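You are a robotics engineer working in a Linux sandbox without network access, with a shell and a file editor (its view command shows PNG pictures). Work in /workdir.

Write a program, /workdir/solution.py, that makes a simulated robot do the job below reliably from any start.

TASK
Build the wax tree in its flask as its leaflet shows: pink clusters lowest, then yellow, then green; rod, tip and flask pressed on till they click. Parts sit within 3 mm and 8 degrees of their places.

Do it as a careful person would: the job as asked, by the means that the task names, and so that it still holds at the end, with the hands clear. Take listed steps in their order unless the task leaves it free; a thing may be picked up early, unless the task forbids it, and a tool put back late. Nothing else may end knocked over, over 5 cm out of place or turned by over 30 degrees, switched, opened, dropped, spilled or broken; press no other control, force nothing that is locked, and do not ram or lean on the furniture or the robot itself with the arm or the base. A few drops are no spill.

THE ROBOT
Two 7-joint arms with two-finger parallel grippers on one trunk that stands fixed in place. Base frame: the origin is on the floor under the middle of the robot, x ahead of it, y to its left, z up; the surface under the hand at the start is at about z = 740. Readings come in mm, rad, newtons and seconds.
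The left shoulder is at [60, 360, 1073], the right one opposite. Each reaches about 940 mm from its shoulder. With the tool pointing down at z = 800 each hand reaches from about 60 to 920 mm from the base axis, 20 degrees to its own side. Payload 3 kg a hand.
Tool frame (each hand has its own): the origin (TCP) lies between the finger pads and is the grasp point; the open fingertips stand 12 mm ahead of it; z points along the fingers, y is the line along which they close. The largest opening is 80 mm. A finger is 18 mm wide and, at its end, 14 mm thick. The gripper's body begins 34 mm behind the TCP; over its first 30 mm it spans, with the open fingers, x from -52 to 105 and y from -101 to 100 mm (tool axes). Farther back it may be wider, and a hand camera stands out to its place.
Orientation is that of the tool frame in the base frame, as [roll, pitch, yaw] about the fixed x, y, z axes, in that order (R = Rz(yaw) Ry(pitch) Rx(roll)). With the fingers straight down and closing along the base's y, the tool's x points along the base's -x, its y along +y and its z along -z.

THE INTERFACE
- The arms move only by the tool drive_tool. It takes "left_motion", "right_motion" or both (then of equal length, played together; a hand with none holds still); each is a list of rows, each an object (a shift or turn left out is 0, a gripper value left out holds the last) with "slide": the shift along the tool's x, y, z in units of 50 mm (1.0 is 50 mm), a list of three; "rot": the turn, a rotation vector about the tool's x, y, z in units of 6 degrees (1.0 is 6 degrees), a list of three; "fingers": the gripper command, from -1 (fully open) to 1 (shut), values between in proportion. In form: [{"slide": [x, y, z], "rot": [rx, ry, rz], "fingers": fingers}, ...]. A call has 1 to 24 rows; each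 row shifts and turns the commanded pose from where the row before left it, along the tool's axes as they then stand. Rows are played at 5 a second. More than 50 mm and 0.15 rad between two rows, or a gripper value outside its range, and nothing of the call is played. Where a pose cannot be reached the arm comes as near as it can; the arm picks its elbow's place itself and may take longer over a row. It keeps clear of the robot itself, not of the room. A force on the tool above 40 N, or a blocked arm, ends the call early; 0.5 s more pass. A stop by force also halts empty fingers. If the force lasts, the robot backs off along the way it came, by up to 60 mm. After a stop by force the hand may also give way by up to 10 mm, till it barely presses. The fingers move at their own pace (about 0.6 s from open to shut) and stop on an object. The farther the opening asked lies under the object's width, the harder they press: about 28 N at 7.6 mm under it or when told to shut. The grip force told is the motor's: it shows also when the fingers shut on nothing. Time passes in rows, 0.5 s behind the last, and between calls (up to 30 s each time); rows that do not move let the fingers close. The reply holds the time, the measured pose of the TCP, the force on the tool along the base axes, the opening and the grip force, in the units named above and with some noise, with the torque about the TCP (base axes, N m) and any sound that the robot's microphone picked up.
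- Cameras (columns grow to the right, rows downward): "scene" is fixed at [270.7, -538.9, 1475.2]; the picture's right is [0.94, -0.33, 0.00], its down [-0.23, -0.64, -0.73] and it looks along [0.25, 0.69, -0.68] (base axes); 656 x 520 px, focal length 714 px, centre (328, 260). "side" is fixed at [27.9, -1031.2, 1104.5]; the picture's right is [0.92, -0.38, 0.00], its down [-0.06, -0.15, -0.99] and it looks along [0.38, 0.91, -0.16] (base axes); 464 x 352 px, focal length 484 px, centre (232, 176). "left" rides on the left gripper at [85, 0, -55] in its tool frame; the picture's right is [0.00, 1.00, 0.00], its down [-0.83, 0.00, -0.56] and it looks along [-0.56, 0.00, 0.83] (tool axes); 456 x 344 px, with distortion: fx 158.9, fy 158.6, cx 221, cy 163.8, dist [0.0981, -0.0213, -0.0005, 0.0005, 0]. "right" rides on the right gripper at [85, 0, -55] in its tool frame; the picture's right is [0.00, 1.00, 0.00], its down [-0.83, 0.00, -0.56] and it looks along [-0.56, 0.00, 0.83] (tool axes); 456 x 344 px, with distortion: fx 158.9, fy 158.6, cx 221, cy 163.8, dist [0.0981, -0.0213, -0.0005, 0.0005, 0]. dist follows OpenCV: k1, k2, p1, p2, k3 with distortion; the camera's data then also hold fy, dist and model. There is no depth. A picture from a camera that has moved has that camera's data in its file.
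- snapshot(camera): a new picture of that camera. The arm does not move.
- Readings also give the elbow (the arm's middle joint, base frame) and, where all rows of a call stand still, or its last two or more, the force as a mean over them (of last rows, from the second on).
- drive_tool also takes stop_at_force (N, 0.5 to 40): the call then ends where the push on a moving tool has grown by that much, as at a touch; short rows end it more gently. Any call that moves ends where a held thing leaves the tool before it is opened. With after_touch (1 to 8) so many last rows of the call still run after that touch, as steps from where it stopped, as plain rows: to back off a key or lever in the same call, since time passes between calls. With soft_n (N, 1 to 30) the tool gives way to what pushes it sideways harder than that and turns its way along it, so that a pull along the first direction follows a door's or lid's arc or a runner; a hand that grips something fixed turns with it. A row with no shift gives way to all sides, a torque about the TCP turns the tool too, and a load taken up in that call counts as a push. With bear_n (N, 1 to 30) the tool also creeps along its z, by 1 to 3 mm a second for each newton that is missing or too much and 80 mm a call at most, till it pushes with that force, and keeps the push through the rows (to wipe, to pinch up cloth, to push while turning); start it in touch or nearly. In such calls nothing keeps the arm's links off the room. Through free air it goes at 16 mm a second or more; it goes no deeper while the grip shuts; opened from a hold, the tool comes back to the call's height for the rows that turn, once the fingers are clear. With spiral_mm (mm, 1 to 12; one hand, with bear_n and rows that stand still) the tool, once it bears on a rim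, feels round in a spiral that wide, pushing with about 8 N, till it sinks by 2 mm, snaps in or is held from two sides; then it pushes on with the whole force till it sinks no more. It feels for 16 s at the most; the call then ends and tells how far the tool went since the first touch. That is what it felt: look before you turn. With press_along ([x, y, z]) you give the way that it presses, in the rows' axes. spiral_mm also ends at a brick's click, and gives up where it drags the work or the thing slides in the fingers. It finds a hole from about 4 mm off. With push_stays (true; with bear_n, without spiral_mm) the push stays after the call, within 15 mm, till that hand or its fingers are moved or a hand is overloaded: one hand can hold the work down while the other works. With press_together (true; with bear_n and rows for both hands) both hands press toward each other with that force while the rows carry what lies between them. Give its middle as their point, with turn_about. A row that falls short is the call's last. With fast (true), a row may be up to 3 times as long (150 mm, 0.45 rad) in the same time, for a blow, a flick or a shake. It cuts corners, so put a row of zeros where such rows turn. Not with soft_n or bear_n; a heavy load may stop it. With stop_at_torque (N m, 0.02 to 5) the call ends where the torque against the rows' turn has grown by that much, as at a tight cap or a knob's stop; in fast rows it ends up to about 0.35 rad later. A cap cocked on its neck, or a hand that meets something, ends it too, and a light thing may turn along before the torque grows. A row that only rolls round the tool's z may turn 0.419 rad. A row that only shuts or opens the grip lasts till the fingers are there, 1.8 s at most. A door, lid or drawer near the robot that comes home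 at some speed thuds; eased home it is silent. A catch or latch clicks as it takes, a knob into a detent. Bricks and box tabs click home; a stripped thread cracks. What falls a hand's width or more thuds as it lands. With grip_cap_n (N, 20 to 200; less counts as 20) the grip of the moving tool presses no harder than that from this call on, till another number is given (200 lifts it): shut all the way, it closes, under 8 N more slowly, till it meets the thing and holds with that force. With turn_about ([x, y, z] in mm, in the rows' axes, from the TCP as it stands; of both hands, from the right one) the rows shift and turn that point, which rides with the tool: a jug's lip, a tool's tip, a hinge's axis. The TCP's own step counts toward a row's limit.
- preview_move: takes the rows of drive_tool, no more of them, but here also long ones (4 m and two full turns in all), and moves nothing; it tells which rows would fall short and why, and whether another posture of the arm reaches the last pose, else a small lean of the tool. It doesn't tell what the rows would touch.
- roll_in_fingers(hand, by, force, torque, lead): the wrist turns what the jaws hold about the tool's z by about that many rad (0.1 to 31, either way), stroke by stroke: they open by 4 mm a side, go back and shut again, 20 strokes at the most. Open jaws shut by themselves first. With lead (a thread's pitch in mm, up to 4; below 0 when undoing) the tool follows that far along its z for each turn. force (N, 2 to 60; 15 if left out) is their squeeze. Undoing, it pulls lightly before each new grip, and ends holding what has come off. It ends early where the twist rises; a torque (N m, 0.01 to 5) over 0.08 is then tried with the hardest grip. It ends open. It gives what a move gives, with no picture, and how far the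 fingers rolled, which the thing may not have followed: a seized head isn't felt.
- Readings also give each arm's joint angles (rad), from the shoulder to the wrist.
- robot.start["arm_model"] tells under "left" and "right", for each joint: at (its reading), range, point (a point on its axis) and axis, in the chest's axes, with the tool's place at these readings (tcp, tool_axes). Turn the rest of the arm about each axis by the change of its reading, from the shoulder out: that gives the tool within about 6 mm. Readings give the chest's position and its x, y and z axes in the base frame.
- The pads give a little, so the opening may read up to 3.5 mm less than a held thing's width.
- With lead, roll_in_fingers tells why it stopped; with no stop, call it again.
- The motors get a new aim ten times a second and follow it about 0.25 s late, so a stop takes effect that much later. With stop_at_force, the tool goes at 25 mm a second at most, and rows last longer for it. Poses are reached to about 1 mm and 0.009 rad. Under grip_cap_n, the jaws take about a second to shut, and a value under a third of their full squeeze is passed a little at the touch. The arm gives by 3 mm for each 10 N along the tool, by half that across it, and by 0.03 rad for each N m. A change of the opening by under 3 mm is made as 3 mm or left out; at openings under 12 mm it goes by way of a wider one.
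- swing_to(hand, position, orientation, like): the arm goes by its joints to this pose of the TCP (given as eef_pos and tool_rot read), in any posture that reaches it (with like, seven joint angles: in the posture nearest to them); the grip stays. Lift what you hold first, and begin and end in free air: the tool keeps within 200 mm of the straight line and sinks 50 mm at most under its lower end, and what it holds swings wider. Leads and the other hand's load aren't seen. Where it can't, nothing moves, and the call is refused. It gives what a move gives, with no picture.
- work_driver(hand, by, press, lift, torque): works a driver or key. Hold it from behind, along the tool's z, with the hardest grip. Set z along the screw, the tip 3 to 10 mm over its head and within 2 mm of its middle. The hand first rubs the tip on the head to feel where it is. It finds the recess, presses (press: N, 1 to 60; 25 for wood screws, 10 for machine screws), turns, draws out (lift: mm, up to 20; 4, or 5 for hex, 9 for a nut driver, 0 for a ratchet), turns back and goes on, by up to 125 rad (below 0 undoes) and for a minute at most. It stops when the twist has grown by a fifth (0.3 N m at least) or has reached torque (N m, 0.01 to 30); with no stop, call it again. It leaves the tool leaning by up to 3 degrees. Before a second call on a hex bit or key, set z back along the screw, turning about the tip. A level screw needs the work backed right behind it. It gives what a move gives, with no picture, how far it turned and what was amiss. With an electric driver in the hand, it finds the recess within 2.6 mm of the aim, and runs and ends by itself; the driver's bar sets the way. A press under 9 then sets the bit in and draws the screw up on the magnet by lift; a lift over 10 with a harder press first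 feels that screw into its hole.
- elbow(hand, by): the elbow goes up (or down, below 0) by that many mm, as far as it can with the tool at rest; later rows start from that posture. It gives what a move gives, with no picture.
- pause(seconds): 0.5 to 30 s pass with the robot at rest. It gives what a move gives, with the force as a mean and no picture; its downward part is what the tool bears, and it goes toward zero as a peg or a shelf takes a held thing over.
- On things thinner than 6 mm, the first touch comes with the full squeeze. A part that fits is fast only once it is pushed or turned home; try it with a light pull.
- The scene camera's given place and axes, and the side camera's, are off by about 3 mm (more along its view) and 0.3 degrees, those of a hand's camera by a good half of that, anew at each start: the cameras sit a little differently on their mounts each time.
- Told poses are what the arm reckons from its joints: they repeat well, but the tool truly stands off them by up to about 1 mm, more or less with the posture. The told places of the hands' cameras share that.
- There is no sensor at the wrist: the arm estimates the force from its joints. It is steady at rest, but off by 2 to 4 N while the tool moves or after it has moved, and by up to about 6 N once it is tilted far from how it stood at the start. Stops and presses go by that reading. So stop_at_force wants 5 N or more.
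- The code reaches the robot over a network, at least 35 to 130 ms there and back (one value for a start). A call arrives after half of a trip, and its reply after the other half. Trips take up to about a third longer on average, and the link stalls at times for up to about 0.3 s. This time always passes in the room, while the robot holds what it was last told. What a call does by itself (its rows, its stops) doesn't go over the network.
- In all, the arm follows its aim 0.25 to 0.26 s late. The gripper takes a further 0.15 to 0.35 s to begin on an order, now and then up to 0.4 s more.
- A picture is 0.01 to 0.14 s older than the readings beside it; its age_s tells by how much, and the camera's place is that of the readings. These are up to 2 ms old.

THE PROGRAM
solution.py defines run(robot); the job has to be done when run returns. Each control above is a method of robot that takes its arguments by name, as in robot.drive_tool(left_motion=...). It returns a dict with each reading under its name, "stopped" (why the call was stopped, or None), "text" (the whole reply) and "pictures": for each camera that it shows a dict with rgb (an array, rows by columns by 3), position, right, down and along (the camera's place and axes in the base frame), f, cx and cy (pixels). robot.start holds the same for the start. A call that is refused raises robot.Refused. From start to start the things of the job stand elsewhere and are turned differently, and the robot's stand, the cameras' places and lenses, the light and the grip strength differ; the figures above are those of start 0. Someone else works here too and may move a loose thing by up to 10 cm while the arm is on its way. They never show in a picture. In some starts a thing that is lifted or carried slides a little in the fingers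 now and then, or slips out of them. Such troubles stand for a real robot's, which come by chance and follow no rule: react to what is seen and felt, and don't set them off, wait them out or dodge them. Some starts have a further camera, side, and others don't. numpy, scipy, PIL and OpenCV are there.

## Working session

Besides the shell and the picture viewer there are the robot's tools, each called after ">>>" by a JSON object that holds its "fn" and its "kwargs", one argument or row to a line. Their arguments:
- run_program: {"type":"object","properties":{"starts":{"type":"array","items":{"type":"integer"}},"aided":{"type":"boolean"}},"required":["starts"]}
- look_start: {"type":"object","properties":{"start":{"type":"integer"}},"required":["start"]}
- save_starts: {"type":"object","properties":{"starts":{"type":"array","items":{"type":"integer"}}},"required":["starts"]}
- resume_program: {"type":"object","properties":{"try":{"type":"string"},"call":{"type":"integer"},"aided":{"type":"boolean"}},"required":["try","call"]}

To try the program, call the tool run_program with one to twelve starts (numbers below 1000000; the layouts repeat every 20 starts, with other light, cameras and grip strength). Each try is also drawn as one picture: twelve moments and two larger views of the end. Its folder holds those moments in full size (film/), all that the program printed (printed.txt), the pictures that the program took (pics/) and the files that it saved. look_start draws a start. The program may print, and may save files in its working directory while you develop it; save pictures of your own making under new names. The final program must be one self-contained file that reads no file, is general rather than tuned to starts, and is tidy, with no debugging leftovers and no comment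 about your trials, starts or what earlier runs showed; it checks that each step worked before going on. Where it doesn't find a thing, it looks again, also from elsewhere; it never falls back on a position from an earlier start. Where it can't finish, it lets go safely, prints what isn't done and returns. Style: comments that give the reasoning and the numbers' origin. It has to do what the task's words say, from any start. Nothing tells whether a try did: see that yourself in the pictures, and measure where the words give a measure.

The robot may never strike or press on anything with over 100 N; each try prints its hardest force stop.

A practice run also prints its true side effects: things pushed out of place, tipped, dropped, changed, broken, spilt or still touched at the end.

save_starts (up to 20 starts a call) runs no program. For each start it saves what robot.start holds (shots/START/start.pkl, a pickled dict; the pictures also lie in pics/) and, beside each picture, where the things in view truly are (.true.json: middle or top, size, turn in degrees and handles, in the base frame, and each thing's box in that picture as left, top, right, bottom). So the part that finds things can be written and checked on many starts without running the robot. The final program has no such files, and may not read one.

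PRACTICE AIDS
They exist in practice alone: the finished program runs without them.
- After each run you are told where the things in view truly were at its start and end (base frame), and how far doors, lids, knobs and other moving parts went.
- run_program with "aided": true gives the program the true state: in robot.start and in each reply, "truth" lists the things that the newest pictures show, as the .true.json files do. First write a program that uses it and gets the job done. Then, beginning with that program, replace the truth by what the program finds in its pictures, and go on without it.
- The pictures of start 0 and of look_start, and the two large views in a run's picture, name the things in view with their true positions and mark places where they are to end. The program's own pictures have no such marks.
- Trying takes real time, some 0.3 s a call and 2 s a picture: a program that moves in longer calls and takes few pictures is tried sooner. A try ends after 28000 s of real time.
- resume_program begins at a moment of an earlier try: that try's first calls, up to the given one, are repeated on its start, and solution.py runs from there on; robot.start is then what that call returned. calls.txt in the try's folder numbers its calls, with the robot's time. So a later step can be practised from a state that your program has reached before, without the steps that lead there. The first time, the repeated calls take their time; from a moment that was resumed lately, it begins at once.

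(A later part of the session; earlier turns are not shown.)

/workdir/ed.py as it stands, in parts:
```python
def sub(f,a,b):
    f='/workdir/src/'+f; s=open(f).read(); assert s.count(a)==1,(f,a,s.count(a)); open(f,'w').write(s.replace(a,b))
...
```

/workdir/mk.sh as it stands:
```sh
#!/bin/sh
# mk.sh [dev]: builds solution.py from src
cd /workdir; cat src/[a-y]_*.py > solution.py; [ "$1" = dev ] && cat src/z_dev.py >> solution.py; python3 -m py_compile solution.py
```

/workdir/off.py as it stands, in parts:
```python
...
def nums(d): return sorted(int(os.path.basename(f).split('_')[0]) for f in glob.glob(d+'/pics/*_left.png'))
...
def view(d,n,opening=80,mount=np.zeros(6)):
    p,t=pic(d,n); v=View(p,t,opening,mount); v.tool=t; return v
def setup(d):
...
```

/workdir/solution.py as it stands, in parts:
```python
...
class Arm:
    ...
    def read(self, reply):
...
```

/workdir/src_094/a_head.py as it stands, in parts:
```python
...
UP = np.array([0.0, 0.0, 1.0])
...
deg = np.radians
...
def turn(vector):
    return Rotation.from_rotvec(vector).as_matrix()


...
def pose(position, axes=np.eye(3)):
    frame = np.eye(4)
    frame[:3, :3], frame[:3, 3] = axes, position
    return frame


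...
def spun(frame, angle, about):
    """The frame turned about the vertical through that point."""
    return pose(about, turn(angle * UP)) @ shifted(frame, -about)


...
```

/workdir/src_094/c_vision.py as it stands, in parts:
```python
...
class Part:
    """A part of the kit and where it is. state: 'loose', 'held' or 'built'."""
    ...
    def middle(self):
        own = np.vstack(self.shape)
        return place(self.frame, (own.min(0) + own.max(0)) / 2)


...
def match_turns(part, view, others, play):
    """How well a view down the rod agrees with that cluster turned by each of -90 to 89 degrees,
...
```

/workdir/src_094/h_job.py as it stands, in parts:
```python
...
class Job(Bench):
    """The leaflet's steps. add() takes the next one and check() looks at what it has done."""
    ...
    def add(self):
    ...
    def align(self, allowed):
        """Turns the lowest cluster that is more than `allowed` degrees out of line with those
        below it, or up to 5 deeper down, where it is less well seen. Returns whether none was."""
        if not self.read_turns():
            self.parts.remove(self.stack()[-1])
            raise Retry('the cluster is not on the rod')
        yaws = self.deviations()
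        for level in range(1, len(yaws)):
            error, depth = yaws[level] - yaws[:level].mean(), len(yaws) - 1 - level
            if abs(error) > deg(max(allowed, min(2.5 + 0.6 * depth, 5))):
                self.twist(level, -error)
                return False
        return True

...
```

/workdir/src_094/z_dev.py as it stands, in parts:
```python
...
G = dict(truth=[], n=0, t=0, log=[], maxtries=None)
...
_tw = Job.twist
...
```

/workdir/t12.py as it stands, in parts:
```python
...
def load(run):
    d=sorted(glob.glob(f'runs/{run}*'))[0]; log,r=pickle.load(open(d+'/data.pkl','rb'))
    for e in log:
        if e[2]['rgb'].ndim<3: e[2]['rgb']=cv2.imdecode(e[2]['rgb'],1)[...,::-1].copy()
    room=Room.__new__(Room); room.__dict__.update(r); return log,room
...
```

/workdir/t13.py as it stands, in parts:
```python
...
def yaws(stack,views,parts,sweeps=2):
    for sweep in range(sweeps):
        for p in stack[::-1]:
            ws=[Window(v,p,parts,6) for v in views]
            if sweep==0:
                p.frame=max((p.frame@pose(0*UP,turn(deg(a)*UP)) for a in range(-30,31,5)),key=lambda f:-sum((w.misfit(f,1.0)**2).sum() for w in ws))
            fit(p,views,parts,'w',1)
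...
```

```bash
cd /workdir && cat > t62.py <<'E'
from off import *
from multiprocessing import Pool
KK=['pink']*2+['yellow']*2+['green']*4
END={'094_start1060':(349,-91,31),'094_start1061':(669,231,1),'094_start1062':(430,-11,33),'094_start1063':(471,351,0),'094_start1064':(490,328,32),'094_start1065':(493,181,4),'094_start1066':(515,-50,150),'094_start1067':(629,330,0),'094_start1068':(332,70,-31),'094_start1069':(489,331,-90),
'084_start1050':(371,-128,0),'084_start1051':(329,-90,136),'084_start1052':(570,169,45),'084_start1053':(530,129,-43),'084_start1054':(539,123,2),'084_start1055':(403,74,-1),'084_start1056':(392,143,0),'084_start1057':(348,124,1),'084_start1058':(448,349,14),'084_start1059':(651,330,0)}
def one(k):
    d='runs/'+k; m=setup(d); x,y,y0=END[k]; out=[]
    for n in nums(d):
        p=json.load(open(f'{d}/pics/{n:03d}_left.json'))
        if not(np.hypot(p['position'][0]-x,p['position'][1]-y)<8 and p['position'][2]<960): continue
        v=view(d,n,80,m); foot=np.append(np.array(p['position'])[:2],740); best=None
        for c in range(2,9):
            stack=[Part(kk,pose(foot+(20+11*i)*UP,turn(deg(y0+90*i)*UP))) for i,kk in enumerate(KK[:c])]
            built=stack+[Part('base',pose(foot)),Part('rod',pose(foot+6*UP))]
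            ms,wo,shift=match_turns(stack[-1],v,built,2.5)
            if ms.max()>max(wo+.2,.5): best=(stack,built,ms,shift,c)
        if not best: continue
        stack,built,ms,shift,c=best; a=ms.argmax()-90; v.position=v.position-shift
        stack[-1].frame=spun(stack[-1].frame,deg(a),stack[-1].middle())
        ms=match_turns(stack[-2],v,built,0)[0]; near=np.abs(np.arange(-90,90))<=8
        out.append('%d:%d/%d'%(c,a,round(100*(ms[near].max()-ms[~near].max()))))
    return k[-4:]+' '+' '.join(out)
if __name__=='__main__': print('\n'.join(Pool(4).map(one,list(END),1)))
E
timeout 570 python3 t62.py
```

```text
1060 2:-2/7 3:-1/34 4:1/4 8:-86/2 7:0/-10 8:-2/1 8:-81/0 8:81/0 8:-80/0 8:81/-2 7:9/0 8:81/-1 8:-81/0 8:81/-2 8:-81/-2 8:81/-3 8:-79/-2 8:82/-1 8:-79/0 7:0/2 8:-1/2 8:-1/3
1061 2:-1/10 3:0/35 4:-1/7 7:-1/-11 8:-2/0 7:0/2 8:-3/3 8:-3/3
1062 3:-90/-91 2:0/9 3:1/45 4:0/5 7:-2/-10 8:0/0 7:0/3 8:0/3 8:0/3
1063 2:0/9 2:0/10 3:-2/42 4:-1/7 7:-1/-10 8:-2/0 7:-1/1 8:-1/3 8:-1/2 8:-1/4
1064 2:1/10 3:0/39 4:1/6 7:1/-11 8:5/1 8:3/1 8:-87/-7 8:0/3 8:-1/4 8:2/3
1065 3:86/-89 2:-16/7 2:-2/10 3:1/41 4:0/6 8:77/-2 7:0/-11 8:-2/0 8:77/-3 7:-3/3 8:0/3 8:-2/4
1066 2:0/11 3:0/29 4:-1/5 7:-6/-8 7:0/-11 6:0/4 7:0/3 8:-1/3 8:-2/4
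1067 2:0/8 3:0/32 4:0/7 7:-1/-11 8:-5/1 8:0/1 8:-84/-2 7:0/2 8:-2/3 8:-5/2 8:-1/3
1068 2:0/10 3:2/40 4:1/6 7:2/-11 7:2/-11 8:-8/2 8:1/1 7:2/1 8:2/3 8:2/3 8:2/3
1069 2:-2/10 2:-2/8 3:-1/37 4:21/5 4:0/5 7:-2/-10 8:-1/-1 8:9/3 8:1/1 7:2/2 8:2/3 8:2/5
1050 2:28/12 2:2/10 4:82/0 3:1/33 3:1/31 4:8/5 4:0/7 7:3/-9 8:18/1 8:15/0 8:0/1 7:-1/4 8:0/3 8:-1/4
1051 2:-1/7 4:82/0 3:-1/41 4:0/4 7:6/-10 7:-1/-12 8:-1/0 7:-1/2 8:0/3 8:1/3 8:1/4
1052 2:-1/8 3:0/32 4:0/4 7:1/-10 8:0/-1 8:83/-3 7:-2/3 8:0/2 8:0/3
1053 2:-2/11 3:0/31 4:0/8 7:1/-10 8:-1/2 7:0/4 8:-84/0 7:0/3 8:-10/2 8:-1/3 8:-1/3
1054 2:-1/12 3:0/36 4:0/6 7:2/-11 8:1/-1 7:0/4 8:0/3 8:0/4
1055 2:0/11 3:3/40 3:0/42 4:1/6 7:1/-10 7:1/-10 8:-1/0 7:-1/3 8:5/2 8:0/3 8:0/3
1056 2:1/13 3:-2/40 4:0/4 8:86/2 7:-1/-12 8:-1/0 7:-3/4 7:0/3 8:0/3 8:-2/3 8:-1/4
1057 2:0/10 3:0/40 4:7/6 4:0/6 7:0/-11 8:-13/2 8:-1/0 8:-1/1 8:84/0 7:-1/3 8:-5/2 8:-1/3 8:-1/4
1058 2:1/9 3:1/35 4:1/5 7:3/-10 8:3/0 7:1/3 8:0/3 8:0/2
1059 2:-1/7 2:-1/8 3:-1/32 4:1/6 7:3/-10 7:0/-11 8:0/-1 8:79/-3 7:1/2 8:1/2 8:1/2 8:1/3
```

```bash
cd /workdir && cat > p_tmp.py <<'E'
from ed import *
sub('h_job.py','''            error, depth = yaws[level] - yaws[:level].mean(), len(yaws) - 1 - level
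            if abs(error) > deg(max(allowed, min(2.5 + 0.6 * depth, 5))):
                self.twist(level, -error)
                return False
''','''            errors, top = yaws - yaws[:level].mean(), len(yaws) - 1
            if abs(errors[level]) > deg(max(allowed, min(2.5 + 0.6 * (top - level), 5))):
                # Under a top one that is askew, a cluster may be misread by a whole spoke of 18.
                doubtful = abs(errors[level]) > deg(12) and abs(errors[top]) > deg(4)
                level = top if doubtful else level
                self.twist(level, -errors[level])
                return False
''')
E
python3 p_tmp.py; cat > e19.py <<'E'

G['tail'] = 30
_chk = Job.check
DONE = set()
UPSET = {6: (4, 19), 7: (6, 9), 8: (6, -18)}
def check(self):
    _chk(self); n = len(self.stack())
    if n in UPSET and n not in DONE:
        DONE.add(n); level, a = UPSET[n]; print('upset', n, level, a); _tw(self, level, deg(a))
        for p in self.stack()[level:]: p.frame = spun(p.frame, -deg(a), p.middle())
        if n == 8: _tw(self, 7, deg(27))
        _chk(self)
Job.check = check
_tw2 = Job.twist
def twist(self, level, angle):
    print('twist', len(self.stack()), level, np.degrees(angle).round()); _tw2(self, level, angle)
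Job.twist = twist
E
./mk.sh dev && cat e19.py >> solution.py
```

```text
(no output)
```

>>> {"fn": "run_program", "kwargs": {
  "starts": [1060,1067],
  "aided": true
}}

```text
start 1060: the program ran to its end; ended at 1689 s after 1093 calls; force stops 0; side effects: none; picture: runs/095_start1060/film.png
truly, at the start (base frame, mm): sprue base middle [491.0, 105.0, 748.0], turned 65.0 degrees; bead cluster middle [367.0, 120.0, 746.0], turned 156.0 degrees; bead cluster middle [442.0, 384.0, 746.0], turned 33.0 degrees; disc cluster middle [552.0, 324.0, 746.0], turned -86.0 degrees; disc cluster middle [410.0, 202.0, 746.0], turned -12.0 degrees; earring cluster middle [400.0, 50.0, 746.0], turned 108.0 degrees; earring cluster middle [329.0, 207.0, 746.0], turned -122.0 degrees; earring cluster middle [657.0, 357.0, 746.0], turned 104.0 degrees; earring cluster middle [301.0, 50.0, 746.0], turned 142.0 degrees; flask sleeve middle [638.0, 202.0, 757.0], turned -121.0 degrees; sprue rod middle [555.0, 20.0, 805.0], turned -90.0 degrees; wax tip middle [594.0, 118.0, 747.0], turned -49.0 degrees; casting flask middle [534.0, -126.0, 770.0], turned 91.0 degrees; hatch panel middle [540.0, -263.0, 786.0], turned 180.0 degrees; barrel panel middle [540.0, -305.0, 786.0], turned 0.0 degrees; wax tree leaflet middle [804.0, 186.0, 873.0], turned -91.0 degrees
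truly, at the end (base frame, mm): sprue base middle [351.0, -89.0, 748.0], turned 66.0 degrees; bead cluster middle [351.0, -90.0, 766.0], turned -180.0 degrees; bead cluster middle [350.0, -89.0, 776.0], turned -90.0 degrees; disc cluster middle [350.0, -89.0, 798.0], turned 90.0 degrees; disc cluster middle [350.0, -89.0, 787.0], turned 0.0 degrees; earring cluster middle [351.0, -89.0, 832.0], turned 178.0 degrees; earring cluster middle [351.0, -89.0, 843.0], turned 90.0 degrees; earring cluster middle [350.0, -89.0, 810.0], turned 1.0 degrees; earring cluster middle [351.0, -89.0, 821.0], turned -91.0 degrees; flask sleeve middle [351.0, -90.0, 877.0], turned -121.0 degrees; sprue rod middle [351.0, -89.0, 802.0], turned -90.0 degrees; wax tip middle [351.0, -89.0, 857.0], turned -49.0 degrees; casting flask middle [351.0, -89.0, 809.0], turned 90.0 degrees; end plate middle [408.0, -280.0, 753.0], turned -90.0 degrees; hatch panel middle [540.0, -263.0, 786.0], turned 180.0 degrees; barrel panel middle [540.0, -305.0, 786.0], turned 0.0 degrees
slid rod 2 at 80
Step 3 (pink): the pink is not where it should be.
upset 6 4 19
twist 6 5 -19.0
twist 6 4 -19.0
twist 6 5 19.0
twist 7 6 3.0
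upset 7 6 9
twist 7 6 -9.0
upset 8 6 -18
twist 8 7 -8.0
twist 8 6 18.0
twist 8 7 -17.0
ends 1056 [0. 0. 1.] 0.954 0.884
The tree stands in its flask.
yaws [0, 0, 0, 0, 1, -1, -2, 0] tilts [0, 0, 0, 0, 0, 0, 0, 0]
rod z746 t0 d0 tip z849 t0 d0 flask z746 t0 d0 sleeve z860 t0 d1
[1093 1689s] cpu 24

start 1067: the program ran to its end; ended at 1878 s after 1256 calls; force stops 0; side effects: none; picture: runs/095_start1067/film.png
truly, at the start (base frame, mm): sprue base middle [435.0, 115.0, 748.0], turned -3.0 degrees; bead cluster middle [583.0, -112.0, 746.0], turned 25.0 degrees; bead cluster middle [445.0, 214.0, 746.0], turned -102.0 degrees; disc cluster middle [699.0, 73.0, 746.0], turned -14.0 degrees; disc cluster middle [445.0, -133.0, 746.0], turned 164.0 degrees; earring cluster middle [487.0, 313.0, 746.0], turned -110.0 degrees; earring cluster middle [604.0, 186.0, 746.0], turned -62.0 degrees; earring cluster middle [696.0, 194.0, 746.0], turned -171.0 degrees; earring cluster middle [506.0, 199.0, 746.0], turned -96.0 degrees; flask sleeve middle [403.0, 4.0, 757.0], turned 17.0 degrees; sprue rod middle [655.0, 20.0, 805.0], turned -90.0 degrees; wax tip middle [631.0, 68.0, 747.0], turned -11.0 degrees; casting flask middle [536.0, 68.0, 770.0], turned 81.0 degrees; hatch panel middle [640.0, -263.0, 786.0], turned 180.0 degrees; barrel panel middle [640.0, -305.0, 786.0], turned 0.0 degrees; barrel panel middle [640.0, -343.0, 786.0], turned 0.0 degrees
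truly, at the end (base frame, mm): sprue base middle [630.0, 331.0, 748.0], turned -2.0 degrees; bead cluster middle [629.0, 331.0, 776.0], turned -90.0 degrees; bead cluster middle [629.0, 331.0, 766.0], turned -180.0 degrees; disc cluster middle [629.0, 331.0, 798.0], turned -90.0 degrees; disc cluster middle [629.0, 331.0, 787.0], turned -180.0 degrees; earring cluster middle [630.0, 331.0, 810.0], turned -178.0 degrees; earring cluster middle [629.0, 331.0, 821.0], turned 91.0 degrees; earring cluster middle [629.0, 330.0, 843.0], turned 90.0 degrees; earring cluster middle [630.0, 331.0, 832.0], turned 180.0 degrees; flask sleeve middle [630.0, 330.0, 877.0], turned 16.0 degrees; sprue rod middle [630.0, 331.0, 802.0], turned -90.0 degrees; wax tip middle [630.0, 331.0, 857.0], turned -70.0 degrees; casting flask middle [630.0, 331.0, 809.0], turned 78.0 degrees; wax tree leaflet middle [887.0, 185.0, 873.0], turned -97.0 degrees; bearing bush middle [408.0, -425.0, 748.0], turned -90.0 degrees; contact ring middle [465.0, -454.0, 746.0], turned -90.0 degrees
twist 5 4 4.0
upset 6 4 19
twist 6 5 -20.0
twist 6 4 -19.0
twist 6 5 20.0
Step 9 (green): the green is not where it should be.
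upset 7 6 9
twist 7 6 -6.0
upset 8 6 -18
twist 8 6 13.0
twist 8 7 -9.0
Step 11 (tip): stopped in row 4 (left hand): the held thing left the tool; the commanded pose is now the measured one.
Step 12 (flask): stopped in row 4 (left hand): the held thing left the tool; the commanded pose is now the measured one.
spiral at 1196 [630.3, 330.3, 857.1]  it sank and bears again, or is held from
ends 1223 [0. 0. 1.] 0.960 0.891
The tree stands in its flask.
yaws [0, 0, 0, 0, 2, 1, 0, 0] tilts [0, 0, 0, 0, 0, 0, 0, 0]
rod z746 t0 d0 tip z849 t0 d0 flask z746 t180 d0 sleeve z860 t0 d1
[1256 1878s] cpu 35
```

```bash
cd /workdir && ./mk.sh && awk 'length>108' solution.py; cp solution.py solution_096.py; cp -r src src_096; python3 - <<'E'
import ast,re,collections
s=open('solution.py').read(); t=ast.parse(s)
names={n.name for n in ast.walk(t) if isinstance(n,(ast.FunctionDef,ast.ClassDef))}|{x.id for n in t.body if isinstance(n,ast.Assign) for g in n.targets for x in ast.walk(g) if isinstance(x,ast.Name)}|{a.asname or a.name for n in t.body if isinstance(n,(ast.Import,ast.ImportFrom)) for a in n.names}
print('unused',[n for n in names if len(re.findall(r'\b%s\b'%n,s))<2]); print(re.findall(r'.*(?:truth|open\(|pickle|trial|debug).*',s))
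E
```

```text
unused []
[]
```

>>> {"fn": "run_program", "kwargs": {
  "starts": [1070,1071,1072,1073,1074,1075,1076,1077,1078,1079]
}}

```text
start 1070: the program ran to its end; ended at 1495 s after 1022 calls; force stops 0; side effects: none; picture: runs/096_start1070/film.png
truly, at the start (base frame, mm): sprue base middle [605.0, 138.0, 748.0], turned 5.0 degrees; bead cluster middle [549.0, 221.0, 746.0], turned 110.0 degrees; bead cluster middle [451.0, 113.0, 746.0], turned -63.0 degrees; disc cluster middle [462.0, 356.0, 746.0], turned 165.0 degrees; disc cluster middle [540.0, -81.0, 746.0], turned -78.0 degrees; earring cluster middle [541.0, 44.0, 746.0], turned -155.0 degrees; earring cluster middle [338.0, 338.0, 746.0], turned 139.0 degrees; earring cluster middle [419.0, -3.0, 746.0], turned 16.0 degrees; earring cluster middle [422.0, 196.0, 746.0], turned 95.0 degrees; flask sleeve middle [514.0, -165.0, 757.0], turned 177.0 degrees; sprue rod middle [605.0, 20.0, 805.0], turned -90.0 degrees; wax tip middle [369.0, 237.0, 747.0], turned -1.0 degrees; casting flask middle [688.0, -104.0, 770.0], turned 171.0 degrees; hatch panel middle [590.0, -263.0, 786.0], turned 180.0 degrees; barrel panel middle [590.0, -305.0, 786.0], turned 0.0 degrees; barrel panel middle [590.0, -343.0, 786.0], turned 0.0 degrees
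truly, at the end (base frame, mm): sprue base middle [592.0, 330.0, 748.0], turned 6.0 degrees; bead cluster middle [593.0, 330.0, 766.0], turned 179.0 degrees; bead cluster middle [593.0, 330.0, 776.0], turned 89.0 degrees; disc cluster middle [592.0, 330.0, 787.0], turned 0.0 degrees; disc cluster middle [592.0, 330.0, 798.0], turned 90.0 degrees; earring cluster middle [592.0, 330.0, 832.0], turned 180.0 degrees; earring cluster middle [592.0, 330.0, 843.0], turned -91.0 degrees; earring cluster middle [592.0, 330.0, 821.0], turned 88.0 degrees; earring cluster middle [592.0, 330.0, 810.0], turned 179.0 degrees; flask sleeve middle [592.0, 330.0, 877.0], turned -124.0 degrees; sprue rod middle [592.0, 330.0, 802.0], turned -90.0 degrees; wax tip middle [592.0, 330.0, 857.0], turned -1.0 degrees; casting flask middle [592.0, 330.0, 809.0], turned 76.0 degrees; wax tree leaflet middle [855.0, 215.0, 873.0], turned -93.0 degrees; bearing bush middle [358.0, -425.0, 748.0], turned -90.0 degrees; contact ring middle [415.0, -454.0, 746.0], turned -90.0 degrees
Step 3 (pink): the pink is not where it should be.
Step 5 (yellow): stopped in row 4 (left hand): the arm was blocked; the commanded pose is now the measured one.
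Step 5 (yellow): stopped in row 2 (left hand): the arm was blocked; the commanded pose is now the measured one.
Step 5 (yellow): stopped in row 3 (left hand): the arm was blocked; the commanded pose is now the measured one.
Step 12 (flask): stopped in row 4 (left hand): the held thing left the tool; the commanded pose is now the measured one.
The tree stands in its flask.

start 1071: the program ran to its end; ended at 1616 s after 1082 calls; force stops 0; side effects: none; picture: runs/096_start1071/film.png
truly, at the start (base frame, mm): sprue base middle [531.0, 119.0, 748.0], turned -96.0 degrees; bead cluster middle [383.0, 354.0, 746.0], turned -180.0 degrees; bead cluster middle [329.0, 227.0, 746.0], turned -106.0 degrees; disc cluster middle [448.0, 121.0, 746.0], turned 143.0 degrees; disc cluster middle [653.0, 9.0, 746.0], turned -169.0 degrees; earring cluster middle [480.0, -1.0, 746.0], turned 68.0 degrees; earring cluster middle [342.0, 149.0, 746.0], turned -74.0 degrees; earring cluster middle [305.0, 317.0, 746.0], turned 144.0 degrees; earring cluster middle [418.0, 247.0, 746.0], turned 52.0 degrees; flask sleeve middle [636.0, -136.0, 757.0], turned -105.0 degrees; sprue rod middle [555.0, 20.0, 805.0], turned -90.0 degrees; wax tip middle [554.0, 206.0, 747.0], turned -161.0 degrees; casting flask middle [638.0, 179.0, 770.0], turned 65.0 degrees; hatch panel middle [540.0, -263.0, 786.0], turned 180.0 degrees; barrel panel middle [540.0, -305.0, 786.0], turned 0.0 degrees; barrel panel middle [540.0, -343.0, 786.0], turned 0.0 degrees
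truly, at the end (base frame, mm): sprue base middle [329.0, -91.0, 748.0], turned -109.0 degrees; bead cluster middle [329.0, -91.0, 776.0], turned 91.0 degrees; bead cluster middle [329.0, -90.0, 766.0], turned 1.0 degrees; disc cluster middle [329.0, -91.0, 787.0], turned -178.0 degrees; disc cluster middle [329.0, -91.0, 798.0], turned 92.0 degrees; earring cluster middle [330.0, -91.0, 832.0], turned -178.0 degrees; earring cluster middle [329.0, -91.0, 821.0], turned 92.0 degrees; earring cluster middle [330.0, -91.0, 843.0], turned 89.0 degrees; earring cluster middle [329.0, -90.0, 810.0], turned -180.0 degrees; flask sleeve middle [329.0, -91.0, 877.0], turned -105.0 degrees; sprue rod middle [329.0, -91.0, 802.0], turned -88.0 degrees; wax tip middle [329.0, -91.0, 857.0], turned -163.0 degrees; casting flask middle [329.0, -91.0, 809.0], turned -168.0 degrees; end plate middle [408.0, -280.0, 753.0], turned -90.0 degrees; hatch panel middle [540.0, -263.0, 786.0], turned 180.0 degrees; barrel panel middle [540.0, -305.0, 786.0], turned 0.0 degrees
Step 4 (pink): the pink is not where it should be.
Step 11 (tip): stopped in row 6 (left hand): the held thing left the tool; the commanded pose is now the measured one.
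Step 12 (flask): stopped in row 4 (left hand): the held thing left the tool; the commanded pose is now the measured one.
The tree stands in its flask.

start 1072: the program ran to its end; ended at 1181 s after 763 calls; force stops 0; side effects: none; picture: runs/096_start1072/film.png
truly, at the start (base frame, mm): sprue base middle [624.0, 96.0, 748.0], turned -173.0 degrees; bead cluster middle [472.0, 226.0, 746.0], turned 40.0 degrees; bead cluster middle [511.0, 121.0, 746.0], turned 0.0 degrees; disc cluster middle [533.0, 24.0, 746.0], turned 90.0 degrees; disc cluster middle [507.0, 304.0, 746.0], turned -93.0 degrees; earring cluster middle [558.0, 250.0, 746.0], turned -106.0 degrees; earring cluster middle [623.0, 260.0, 746.0], turned -60.0 degrees; earring cluster middle [423.0, 309.0, 746.0], turned -91.0 degrees; earring cluster middle [427.0, 113.0, 746.0], turned -32.0 degrees; flask sleeve middle [441.0, -78.0, 757.0], turned -95.0 degrees; sprue rod middle [655.0, 20.0, 805.0], turned -90.0 degrees; wax tip middle [552.0, -72.0, 747.0], turned 170.0 degrees; casting flask middle [722.0, -69.0, 770.0], turned -126.0 degrees; hatch panel middle [640.0, -263.0, 786.0], turned 180.0 degrees; barrel panel middle [640.0, -305.0, 786.0], turned 0.0 degrees; end plate middle [508.0, -280.0, 753.0], turned -90.0 degrees
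truly, at the end (base frame, mm): sprue base middle [571.0, 171.0, 748.0], turned -173.0 degrees; bead cluster middle [570.0, 171.0, 766.0], turned 45.0 degrees; bead cluster middle [570.0, 171.0, 776.0], turned -45.0 degrees; disc cluster middle [570.0, 171.0, 798.0], turned 135.0 degrees; disc cluster middle [570.0, 171.0, 787.0], turned 45.0 degrees; earring cluster middle [571.0, 171.0, 843.0], turned 134.0 degrees; earring cluster middle [570.0, 171.0, 821.0], turned 134.0 degrees; earring cluster middle [570.0, 171.0, 810.0], turned 45.0 degrees; earring cluster middle [570.0, 171.0, 832.0], turned 47.0 degrees; flask sleeve middle [570.0, 171.0, 877.0], turned -96.0 degrees; sprue rod middle [571.0, 171.0, 802.0], turned -90.0 degrees; wax tip middle [571.0, 171.0, 857.0], turned 172.0 degrees; casting flask middle [571.0, 171.0, 809.0], turned -135.0 degrees; wax tree leaflet middle [834.0, 230.0, 873.0], turned -92.0 degrees; bearing bush middle [408.0, -425.0, 748.0], turned -90.0 degrees; contact ring middle [465.0, -454.0, 746.0], turned -90.0 degrees
Step 11 (tip): the tip is not where it should be.
The tree stands in its flask.

start 1073: the program ran to its end; ended at 1150 s after 776 calls; force stops 0; side effects: none; picture: runs/096_start1073/film.png
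truly, at the start (base frame, mm): sprue base middle [742.0, 117.0, 748.0], turned 166.0 degrees; bead cluster middle [859.0, 31.0, 746.0], turned 4.0 degrees; bead cluster middle [645.0, 445.0, 746.0], turned -44.0 degrees; disc cluster middle [611.0, 179.0, 746.0], turned 131.0 degrees; disc cluster middle [836.0, 108.0, 746.0], turned -65.0 degrees; earring cluster middle [762.0, 297.0, 746.0], turned -159.0 degrees; earring cluster middle [586.0, 325.0, 746.0], turned 63.0 degrees; earring cluster middle [680.0, 288.0, 746.0], turned 6.0 degrees; earring cluster middle [850.0, 177.0, 746.0], turned -52.0 degrees; flask sleeve middle [637.0, 44.0, 757.0], turned 88.0 degrees; sprue rod middle [755.0, 20.0, 805.0], turned -90.0 degrees; wax tip middle [617.0, 119.0, 747.0], turned -172.0 degrees; casting flask middle [591.0, -81.0, 770.0], turned -51.0 degrees; hatch panel middle [740.0, -263.0, 786.0], turned 180.0 degrees; end plate middle [608.0, -280.0, 753.0], turned -90.0 degrees; barrel panel middle [740.0, -305.0, 786.0], turned 0.0 degrees
truly, at the end (base frame, mm): sprue base middle [530.0, 130.0, 748.0], turned 167.0 degrees; bead cluster middle [530.0, 130.0, 776.0], turned -137.0 degrees; bead cluster middle [530.0, 130.0, 766.0], turned -47.0 degrees; disc cluster middle [530.0, 131.0, 787.0], turned -47.0 degrees; disc cluster middle [529.0, 131.0, 798.0], turned 42.0 degrees; earring cluster middle [529.0, 131.0, 810.0], turned -48.0 degrees; earring cluster middle [530.0, 130.0, 832.0], turned 132.0 degrees; earring cluster middle [530.0, 131.0, 821.0], turned -138.0 degrees; earring cluster middle [530.0, 130.0, 843.0], turned 45.0 degrees; flask sleeve middle [530.0, 130.0, 877.0], turned 87.0 degrees; sprue rod middle [530.0, 130.0, 802.0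], turned -90.0 degrees; wax tip middle [530.0, 130.0, 857.0], turned 129.0 degrees; casting flask middle [530.0, 130.0, 809.0], turned 165.0 degrees; bearing bush middle [508.0, -425.0, 748.0], turned -90.0 degrees
The tree stands in its flask.

start 1074: the program ran to its end; ended at 1025 s after 693 calls; force stops 0; side effects: none; picture: runs/096_start1074/film.png
truly, at the start (base frame, mm): sprue base middle [538.0, 123.0, 748.0], turned -154.0 degrees; bead cluster middle [605.0, -144.0, 746.0], turned 19.0 degrees; bead cluster middle [650.0, 357.0, 746.0], turned 83.0 degrees; disc cluster middle [486.0, 285.0, 746.0], turned 177.0 degrees; disc cluster middle [563.0, 326.0, 746.0], turned 109.0 degrees; earring cluster middle [436.0, 173.0, 746.0], turned 12.0 degrees; earring cluster middle [710.0, 260.0, 746.0], turned 63.0 degrees; earring cluster middle [641.0, 239.0, 746.0], turned -7.0 degrees; earring cluster middle [432.0, -32.0, 746.0], turned 78.0 degrees; flask sleeve middle [427.0, 54.0, 757.0], turned 33.0 degrees; sprue rod middle [655.0, 20.0, 805.0], turned -90.0 degrees; wax tip middle [536.0, 255.0, 747.0], turned 150.0 degrees; casting flask middle [739.0, 110.0, 770.0], turned -99.0 degrees; hatch panel middle [640.0, -263.0, 786.0], turned 180.0 degrees; barrel panel middle [640.0, -305.0, 786.0], turned 0.0 degrees; end plate middle [508.0, -280.0, 753.0], turned -90.0 degrees
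truly, at the end (base frame, mm): sprue base middle [540.0, 122.0, 748.0], turned -154.0 degrees; bead cluster middle [539.0, 122.0, 776.0], turned 90.0 degrees; bead cluster middle [540.0, 122.0, 766.0], turned 180.0 degrees; disc cluster middle [539.0, 122.0, 798.0], turned -90.0 degrees; disc cluster middle [539.0, 122.0, 787.0], turned 180.0 degrees; earring cluster middle [539.0, 122.0, 832.0], turned 0.0 degrees; earring cluster middle [539.0, 122.0, 810.0], turned 0.0 degrees; earring cluster middle [539.0, 122.0, 821.0], turned -90.0 degrees; earring cluster middle [540.0, 122.0, 843.0], turned -91.0 degrees; flask sleeve middle [540.0, 122.0, 877.0], turned 33.0 degrees; sprue rod middle [540.0, 122.0, 802.0], turned -90.0 degrees; wax tip middle [540.0, 122.0, 857.0], turned 151.0 degrees; casting flask middle [540.0, 122.0, 809.0], turned -168.0 degrees; wax tree leaflet middle [898.0, 174.0, 873.0], turned -91.0 degrees; bearing bush middle [408.0, -425.0, 748.0], turned -90.0 degrees; contact ring middle [465.0, -454.0, 746.0], turned -90.0 degrees
The tree stands in its flask.

start 1075: the program ran to its end; ended at 1102 s after 735 calls; force stops 0; side effects: none; picture: runs/096_start1075/film.png
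truly, at the start (base frame, mm): sprue base middle [403.0, 74.0, 748.0], turned -92.0 degrees; bead cluster middle [542.0, 193.0, 746.0], turned -41.0 degrees; bead cluster middle [522.0, 299.0, 746.0], turned 118.0 degrees; disc cluster middle [380.0, 217.0, 746.0], turned 177.0 degrees; disc cluster middle [543.0, -85.0, 746.0], turned 21.0 degrees; earring cluster middle [605.0, 313.0, 746.0], turned 47.0 degrees; earring cluster middle [559.0, 45.0, 746.0], turned -133.0 degrees; earring cluster middle [590.0, 406.0, 746.0], turned 21.0 degrees; earring cluster middle [727.0, 43.0, 746.0], turned -19.0 degrees; flask sleeve middle [621.0, -110.0, 757.0], turned 90.0 degrees; sprue rod middle [655.0, 20.0, 805.0], turned -90.0 degrees; wax tip middle [473.0, 390.0, 747.0], turned 179.0 degrees; casting flask middle [719.0, 250.0, 770.0], turned 143.0 degrees; hatch panel middle [640.0, -263.0, 786.0], turned 180.0 degrees; barrel panel middle [640.0, -305.0, 786.0], turned 0.0 degrees; barrel panel middle [640.0, -343.0, 786.0], turned 0.0 degrees
truly, at the end (base frame, mm): sprue base middle [403.0, 74.0, 748.0], turned -91.0 degrees; bead cluster middle [403.0, 74.0, 776.0], turned 91.0 degrees; bead cluster middle [403.0, 73.0, 766.0], turned -179.0 degrees; disc cluster middle [403.0, 74.0, 787.0], turned 3.0 degrees; disc cluster middle [403.0, 74.0, 798.0], turned -87.0 degrees; earring cluster middle [403.0, 73.0, 843.0], turned 93.0 degrees; earring cluster middle [404.0, 73.0, 821.0], turned -87.0 degrees; earring cluster middle [403.0, 74.0, 810.0], turned -176.0 degrees; earring cluster middle [403.0, 73.0, 832.0], turned 1.0 degrees; flask sleeve middle [403.0, 74.0, 877.0], turned 94.0 degrees; sprue rod middle [403.0, 74.0, 802.0], turned -90.0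 degrees; wax tip middle [403.0, 74.0, 857.0], turned 179.0 degrees; casting flask middle [403.0, 74.0, 809.0], turned -150.0 degrees; bearing bush middle [408.0, -425.0, 748.0], turned -90.0 degrees; contact ring middle [465.0, -454.0, 746.0], turned -90.0 degrees; end plate middle [508.0, -280.0, 753.0], turned -90.0 degrees
Step 12 (flask): stopped in row 4 (left hand): the held thing left the tool; the commanded pose is now the measured one.
Step 13 (sleeve): stopped in row 7 (left hand): the held thing left the tool; the commanded pose is now the measured one.
The tree stands in its flask.

start 1076: the program ran to its end; ended at 1025 s after 647 calls; force stops 0; side effects: none; picture: runs/096_start1076/film.png
truly, at the start (base frame, mm): sprue base middle [390.0, 143.0, 748.0], turned -13.0 degrees; bead cluster middle [754.0, 185.0, 746.0], turned 39.0 degrees; bead cluster middle [693.0, 352.0, 746.0], turned -30.0 degrees; disc cluster middle [525.0, 318.0, 746.0], turned 42.0 degrees; disc cluster middle [577.0, 111.0, 746.0], turned 162.0 degrees; earring cluster middle [490.0, 164.0, 746.0], turned -90.0 degrees; earring cluster middle [581.0, 222.0, 746.0], turned -73.0 degrees; earring cluster middle [500.0, 15.0, 746.0], turned -160.0 degrees; earring cluster middle [591.0, 39.0, 746.0], turned -9.0 degrees; flask sleeve middle [590.0, -47.0, 757.0], turned 167.0 degrees; sprue rod middle [655.0, 20.0, 805.0], turned -90.0 degrees; wax tip middle [655.0, -68.0, 747.0], turned 95.0 degrees; casting flask middle [740.0, -134.0, 770.0], turned 65.0 degrees; hatch panel middle [640.0, -263.0, 786.0], turned 180.0 degrees; barrel panel middle [640.0, -305.0, 786.0], turned 0.0 degrees; barrel panel middle [640.0, -343.0, 786.0],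 turned 0.0 degrees
truly, at the end (base frame, mm): sprue base middle [391.0, 143.0, 748.0], turned -13.0 degrees; flask sleeve middle [391.0, 142.0, 877.0], turned 166.0 degrees; sprue rod middle [391.0, 143.0, 802.0], turned -91.0 degrees; wax tip middle [391.0, 143.0, 857.0], turned 94.0 degrees; casting flask middle [391.0, 143.0, 809.0], turned -132.0 degrees; bearing bush middle [408.0, -425.0, 748.0], turned -90.0 degrees; contact ring middle [465.0, -454.0, 746.0], turned -90.0 degrees; shaft spacer middle [475.0, -398.0, 751.0], turned -90.0 degrees
The tree stands in its flask.

start 1077: the program ran to its end; ended at 1093 s after 693 calls; force stops 1, the hardest at 40 N; side effects: none; picture: runs/096_start1077/film.png
truly, at the start (base frame, mm): sprue base middle [347.0, 125.0, 748.0], turned 34.0 degrees; bead cluster middle [452.0, 26.0, 746.0], turned -53.0 degrees; bead cluster middle [372.0, 336.0, 746.0], turned 47.0 degrees; disc cluster middle [435.0, 162.0, 746.0], turned 70.0 degrees; disc cluster middle [638.0, 329.0, 746.0], turned -124.0 degrees; earring cluster middle [368.0, -69.0, 746.0], turned -114.0 degrees; earring cluster middle [549.0, 113.0, 746.0], turned 108.0 degrees; earring cluster middle [627.0, 81.0, 746.0], turned -15.0 degrees; earring cluster middle [527.0, 295.0, 746.0], turned 170.0 degrees; flask sleeve middle [454.0, -142.0, 757.0], turned 9.0 degrees; sprue rod middle [555.0, 20.0, 805.0], turned -90.0 degrees; wax tip middle [308.0, 241.0, 747.0], turned 17.0 degrees; casting flask middle [601.0, -122.0, 770.0], turned 168.0 degrees; hatch panel middle [540.0, -263.0, 786.0], turned 180.0 degrees; barrel panel middle [540.0, -305.0, 786.0], turned 0.0 degrees; barrel panel middle [540.0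, -343.0, 786.0], turned 0.0 degrees
truly, at the end (base frame, mm): sprue base middle [347.0, 123.0, 748.0], turned 34.0 degrees; bead cluster middle [347.0, 122.0, 766.0], turned 1.0 degrees; bead cluster middle [347.0, 123.0, 776.0], turned -90.0 degrees; disc cluster middle [347.0, 123.0, 787.0], turned 180.0 degrees; disc cluster middle [347.0, 123.0, 798.0], turned -90.0 degrees; earring cluster middle [347.0, 123.0, 821.0], turned 88.0 degrees; earring cluster middle [347.0, 123.0, 832.0], turned -179.0 degrees; earring cluster middle [347.0, 123.0, 843.0], turned 90.0 degrees; flask sleeve middle [347.0, 123.0, 877.0], turned 68.0 degrees; sprue rod middle [347.0, 123.0, 802.0], turned -90.0 degrees; wax tip middle [347.0, 123.0, 857.0], turned 18.0 degrees; casting flask middle [347.0, 123.0, 809.0], turned 105.0 degrees; bearing bush middle [308.0, -425.0, 748.0], turned -90.0 degrees; contact ring middle [365.0, -454.0, 746.0], turned -90.0 degrees; shaft spacer middle [375.0, -398.0, 751.0], turned -90.0 degrees; barrel cage middle [490.0, -480.0, 816.0], turned -90.0 degrees
The tree stands in its flask.

start 1078: the program ran to its end; ended at 1206 s after 789 calls; force stops 0; side effects: none; picture: runs/096_start1078/film.png
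truly, at the start (base frame, mm): sprue base middle [312.0, -61.0, 748.0], turned -13.0 degrees; bead cluster middle [287.0, 261.0, 746.0], turned -61.0 degrees; bead cluster middle [352.0, 397.0, 746.0], turned 36.0 degrees; disc cluster middle [530.0, 509.0, 746.0], turned 41.0 degrees; disc cluster middle [422.0, 229.0, 746.0], turned 92.0 degrees; earring cluster middle [547.0, 394.0, 746.0], turned -22.0 degrees; earring cluster middle [360.0, 285.0, 746.0], turned 140.0 degrees; earring cluster middle [503.0, 146.0, 746.0], turned -61.0 degrees; earring cluster middle [554.0, 293.0, 746.0], turned -136.0 degrees; flask sleeve middle [432.0, -13.0, 757.0], turned 136.0 degrees; sprue rod middle [555.0, 70.0, 805.0], turned -90.0 degrees; wax tip middle [344.0, 118.0, 747.0], turned 105.0 degrees; casting flask middle [640.0, 18.0, 770.0], turned -54.0 degrees; hatch panel middle [540.0, -213.0, 786.0], turned 180.0 degrees; barrel panel middle [540.0, -255.0, 786.0], turned 0.0 degrees; end plate middle [408.0, -230.0, 753.0], turned -90.0 degrees
truly, at the end (base frame, mm): sprue base middle [451.0, 350.0, 748.0], turned -13.0 degrees; bead cluster middle [451.0, 350.0, 776.0], turned -73.0 degrees; bead cluster middle [451.0, 350.0, 766.0], turned 17.0 degrees; disc cluster middle [451.0, 350.0, 787.0], turned 18.0 degrees; disc cluster middle [451.0, 350.0, 798.0], turned -72.0 degrees; earring cluster middle [451.0, 350.0, 810.0], turned 18.0 degrees; earring cluster middle [451.0, 350.0, 843.0], turned -74.0 degrees; earring cluster middle [451.0, 350.0, 832.0], turned -163.0 degrees; earring cluster middle [452.0, 350.0, 821.0], turned 108.0 degrees; flask sleeve middle [452.0, 350.0, 877.0], turned 134.0 degrees; sprue rod middle [451.0, 350.0, 802.0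], turned -90.0 degrees; wax tip middle [451.0, 350.0, 858.0], turned 105.0 degrees; casting flask middle [451.0, 350.0, 809.0], turned 45.0 degrees; contact ring middle [365.0, -404.0, 746.0], turned -90.0 degrees; bearing bush middle [308.0, -375.0, 748.0], turned -90.0 degrees; shaft spacer middle [375.0, -348.0, 751.0], turned -90.0 degrees
Step 4 (pink): the pink is not where it should be.
The tree stands in its flask.

start 1079: the program ran to its end; ended at 1115 s after 726 calls; force stops 0; side effects: none; picture: runs/096_start1079/film.png
truly, at the start (base frame, mm): sprue base middle [643.0, 397.0, 748.0], turned 40.0 degrees; bead cluster middle [655.0, -15.0, 746.0], turned -7.0 degrees; bead cluster middle [764.0, 363.0, 746.0], turned 84.0 degrees; disc cluster middle [529.0, 375.0, 746.0], turned 83.0 degrees; disc cluster middle [774.0, 120.0, 746.0], turned -144.0 degrees; earring cluster middle [572.0, 197.0, 746.0], turned 36.0 degrees; earring cluster middle [552.0, 106.0, 746.0], turned -119.0 degrees; earring cluster middle [497.0, 208.0, 746.0], turned -173.0 degrees; earring cluster middle [651.0, 206.0, 746.0], turned -160.0 degrees; flask sleeve middle [616.0, -112.0, 757.0], turned 78.0 degrees; sprue rod middle [755.0, 20.0, 805.0], turned -90.0 degrees; wax tip middle [640.0, 95.0, 747.0], turned 78.0 degrees; casting flask middle [782.0, -113.0, 770.0], turned -19.0 degrees; end plate middle [608.0, -280.0, 753.0], turned -90.0 degrees; hatch panel middle [740.0, -263.0, 786.0], turned 180.0 degrees; barrel panel middle [740.0, -305.0, 786.0], turned 0.0 degrees
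truly, at the end (base frame, mm): sprue base middle [648.0, 332.0, 748.0], turned 40.0 degrees; bead cluster middle [648.0, 332.0, 766.0], turned 0.0 degrees; disc cluster middle [648.0, 332.0, 798.0], turned 90.0 degrees; disc cluster middle [648.0, 332.0, 787.0], turned -180.0 degrees; earring cluster middle [648.0, 332.0, 810.0], turned 1.0 degrees; earring cluster middle [648.0, 332.0, 832.0], turned -179.0 degrees; earring cluster middle [648.0, 332.0, 821.0], turned -90.0 degrees; earring cluster middle [648.0, 332.0, 843.0], turned 90.0 degrees; flask sleeve middle [648.0, 332.0, 877.0], turned 77.0 degrees; sprue rod middle [648.0, 332.0, 802.0], turned -89.0 degrees; wax tip middle [648.0, 332.0, 857.0], turned 79.0 degrees; casting flask middle [648.0, 332.0, 809.0], turned 32.0 degrees; wax tree leaflet middle [998.0, 123.0, 873.0], turned -94.0 degrees; bearing bush middle [508.0, -425.0, 748.0], turned -90.0 degrees
The tree stands in its flask.
```

```bash
cd /workdir && ./mk.sh && cmp solution.py solution_096.py && echo same; wc -l solution.py; ls runs | tail -15; cat runs/096_start1070/printed.txt | head -60; cat t52.py; cat t53.py; cat p2c.py
```

```text
same
1768 solution.py
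094_start1067
094_start1068
094_start1069
095_start1060
095_start1067
096_start1070
096_start1071
096_start1072
096_start1073
096_start1074
096_start1075
096_start1076
096_start1077
096_start1078
096_start1079
Step 3 (pink): the pink is not where it should be.
Step 5 (yellow): stopped in row 4 (left hand): the arm was blocked; the commanded pose is now the measured one.
Step 5 (yellow): stopped in row 2 (left hand): the arm was blocked; the commanded pose is now the measured one.
Step 5 (yellow): stopped in row 3 (left hand): the arm was blocked; the commanded pose is now the measured one.
Step 12 (flask): stopped in row 4 (left hand): the held thing left the tool; the commanded pose is now the measured one.
The tree stands in its flask.
from off import *
# t52.py RUNDIR x y : crops of all views down the rod
d=sys.argv[1]; F=np.array([float(sys.argv[2]),float(sys.argv[3]),810]); ims=[]
for n in nums(d):
    p,t=pic(d,n)
    if np.linalg.norm(np.array(p['position'])[:2]-F[:2])<8 and p['position'][2]<960:
        v=view(d,n); x,y=v.project(F); r=58
        M=np.array([[r/110,0,x-r],[0,r/110,y-r]])
        im=cv2.warpAffine(np.clip(p['rgb'][...,::-1]*1.5,0,255).astype(np.uint8),M,(220,220),flags=cv2.INTER_CUBIC|cv2.WARP_INVERSE_MAP); cv2.putText(im,str(n),(4,14),0,.5,(0,255,255),1); ims.append(im)
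while len(ims)%5: ims.append(ims[0]*0)
cv2.imwrite('v/a.png',np.vstack([np.hstack(ims[i:i+5]) for i in range(0,len(ims),5)]))
from off import *
np.set_printoptions(precision=0,suppress=True,linewidth=200)
d=sys.argv[1]
for n in nums(d):
    if int(sys.argv[2])<=n<=int(sys.argv[3]):
        p,t=pic(d,n)
        if t[2,3]<1020: print(n,t[:3,3].round().astype(int).tolist(),t[:3,2].round(1).tolist() if t[2,2]>-.99 else '',end='; ')
import sys,glob,os
d=sys.argv[1]
N=[n for n in sorted(int(os.path.basename(f).split('_')[0]) for f in glob.glob(d+'/pics/*.png')) if n>0]
C=[l.split() for l in open(d+'/calls.txt') if 'snapshot' in l]
for n in map(int,sys.argv[2:]): print(n,C[N.index(n)])
```

```bash
cd /workdir && grep -n -i "block" runs/096_start1070/calls.txt | cut -c1-400; grep -n -i "force" runs/096_start1077/calls.txt | cut -c1-300 | head -20; head -5 runs/096_start1070/calls.txt | cut -c1-300; ls runs/096_start1070
```

```text
1 2.8 s swing_to
2 3.8 s drive_tool
3 5.4 s swing_to
4 6.4 s drive_tool
5 6.4 s snapshot
calls.txt
film
film.png
pics
printed.txt
solution.py
```

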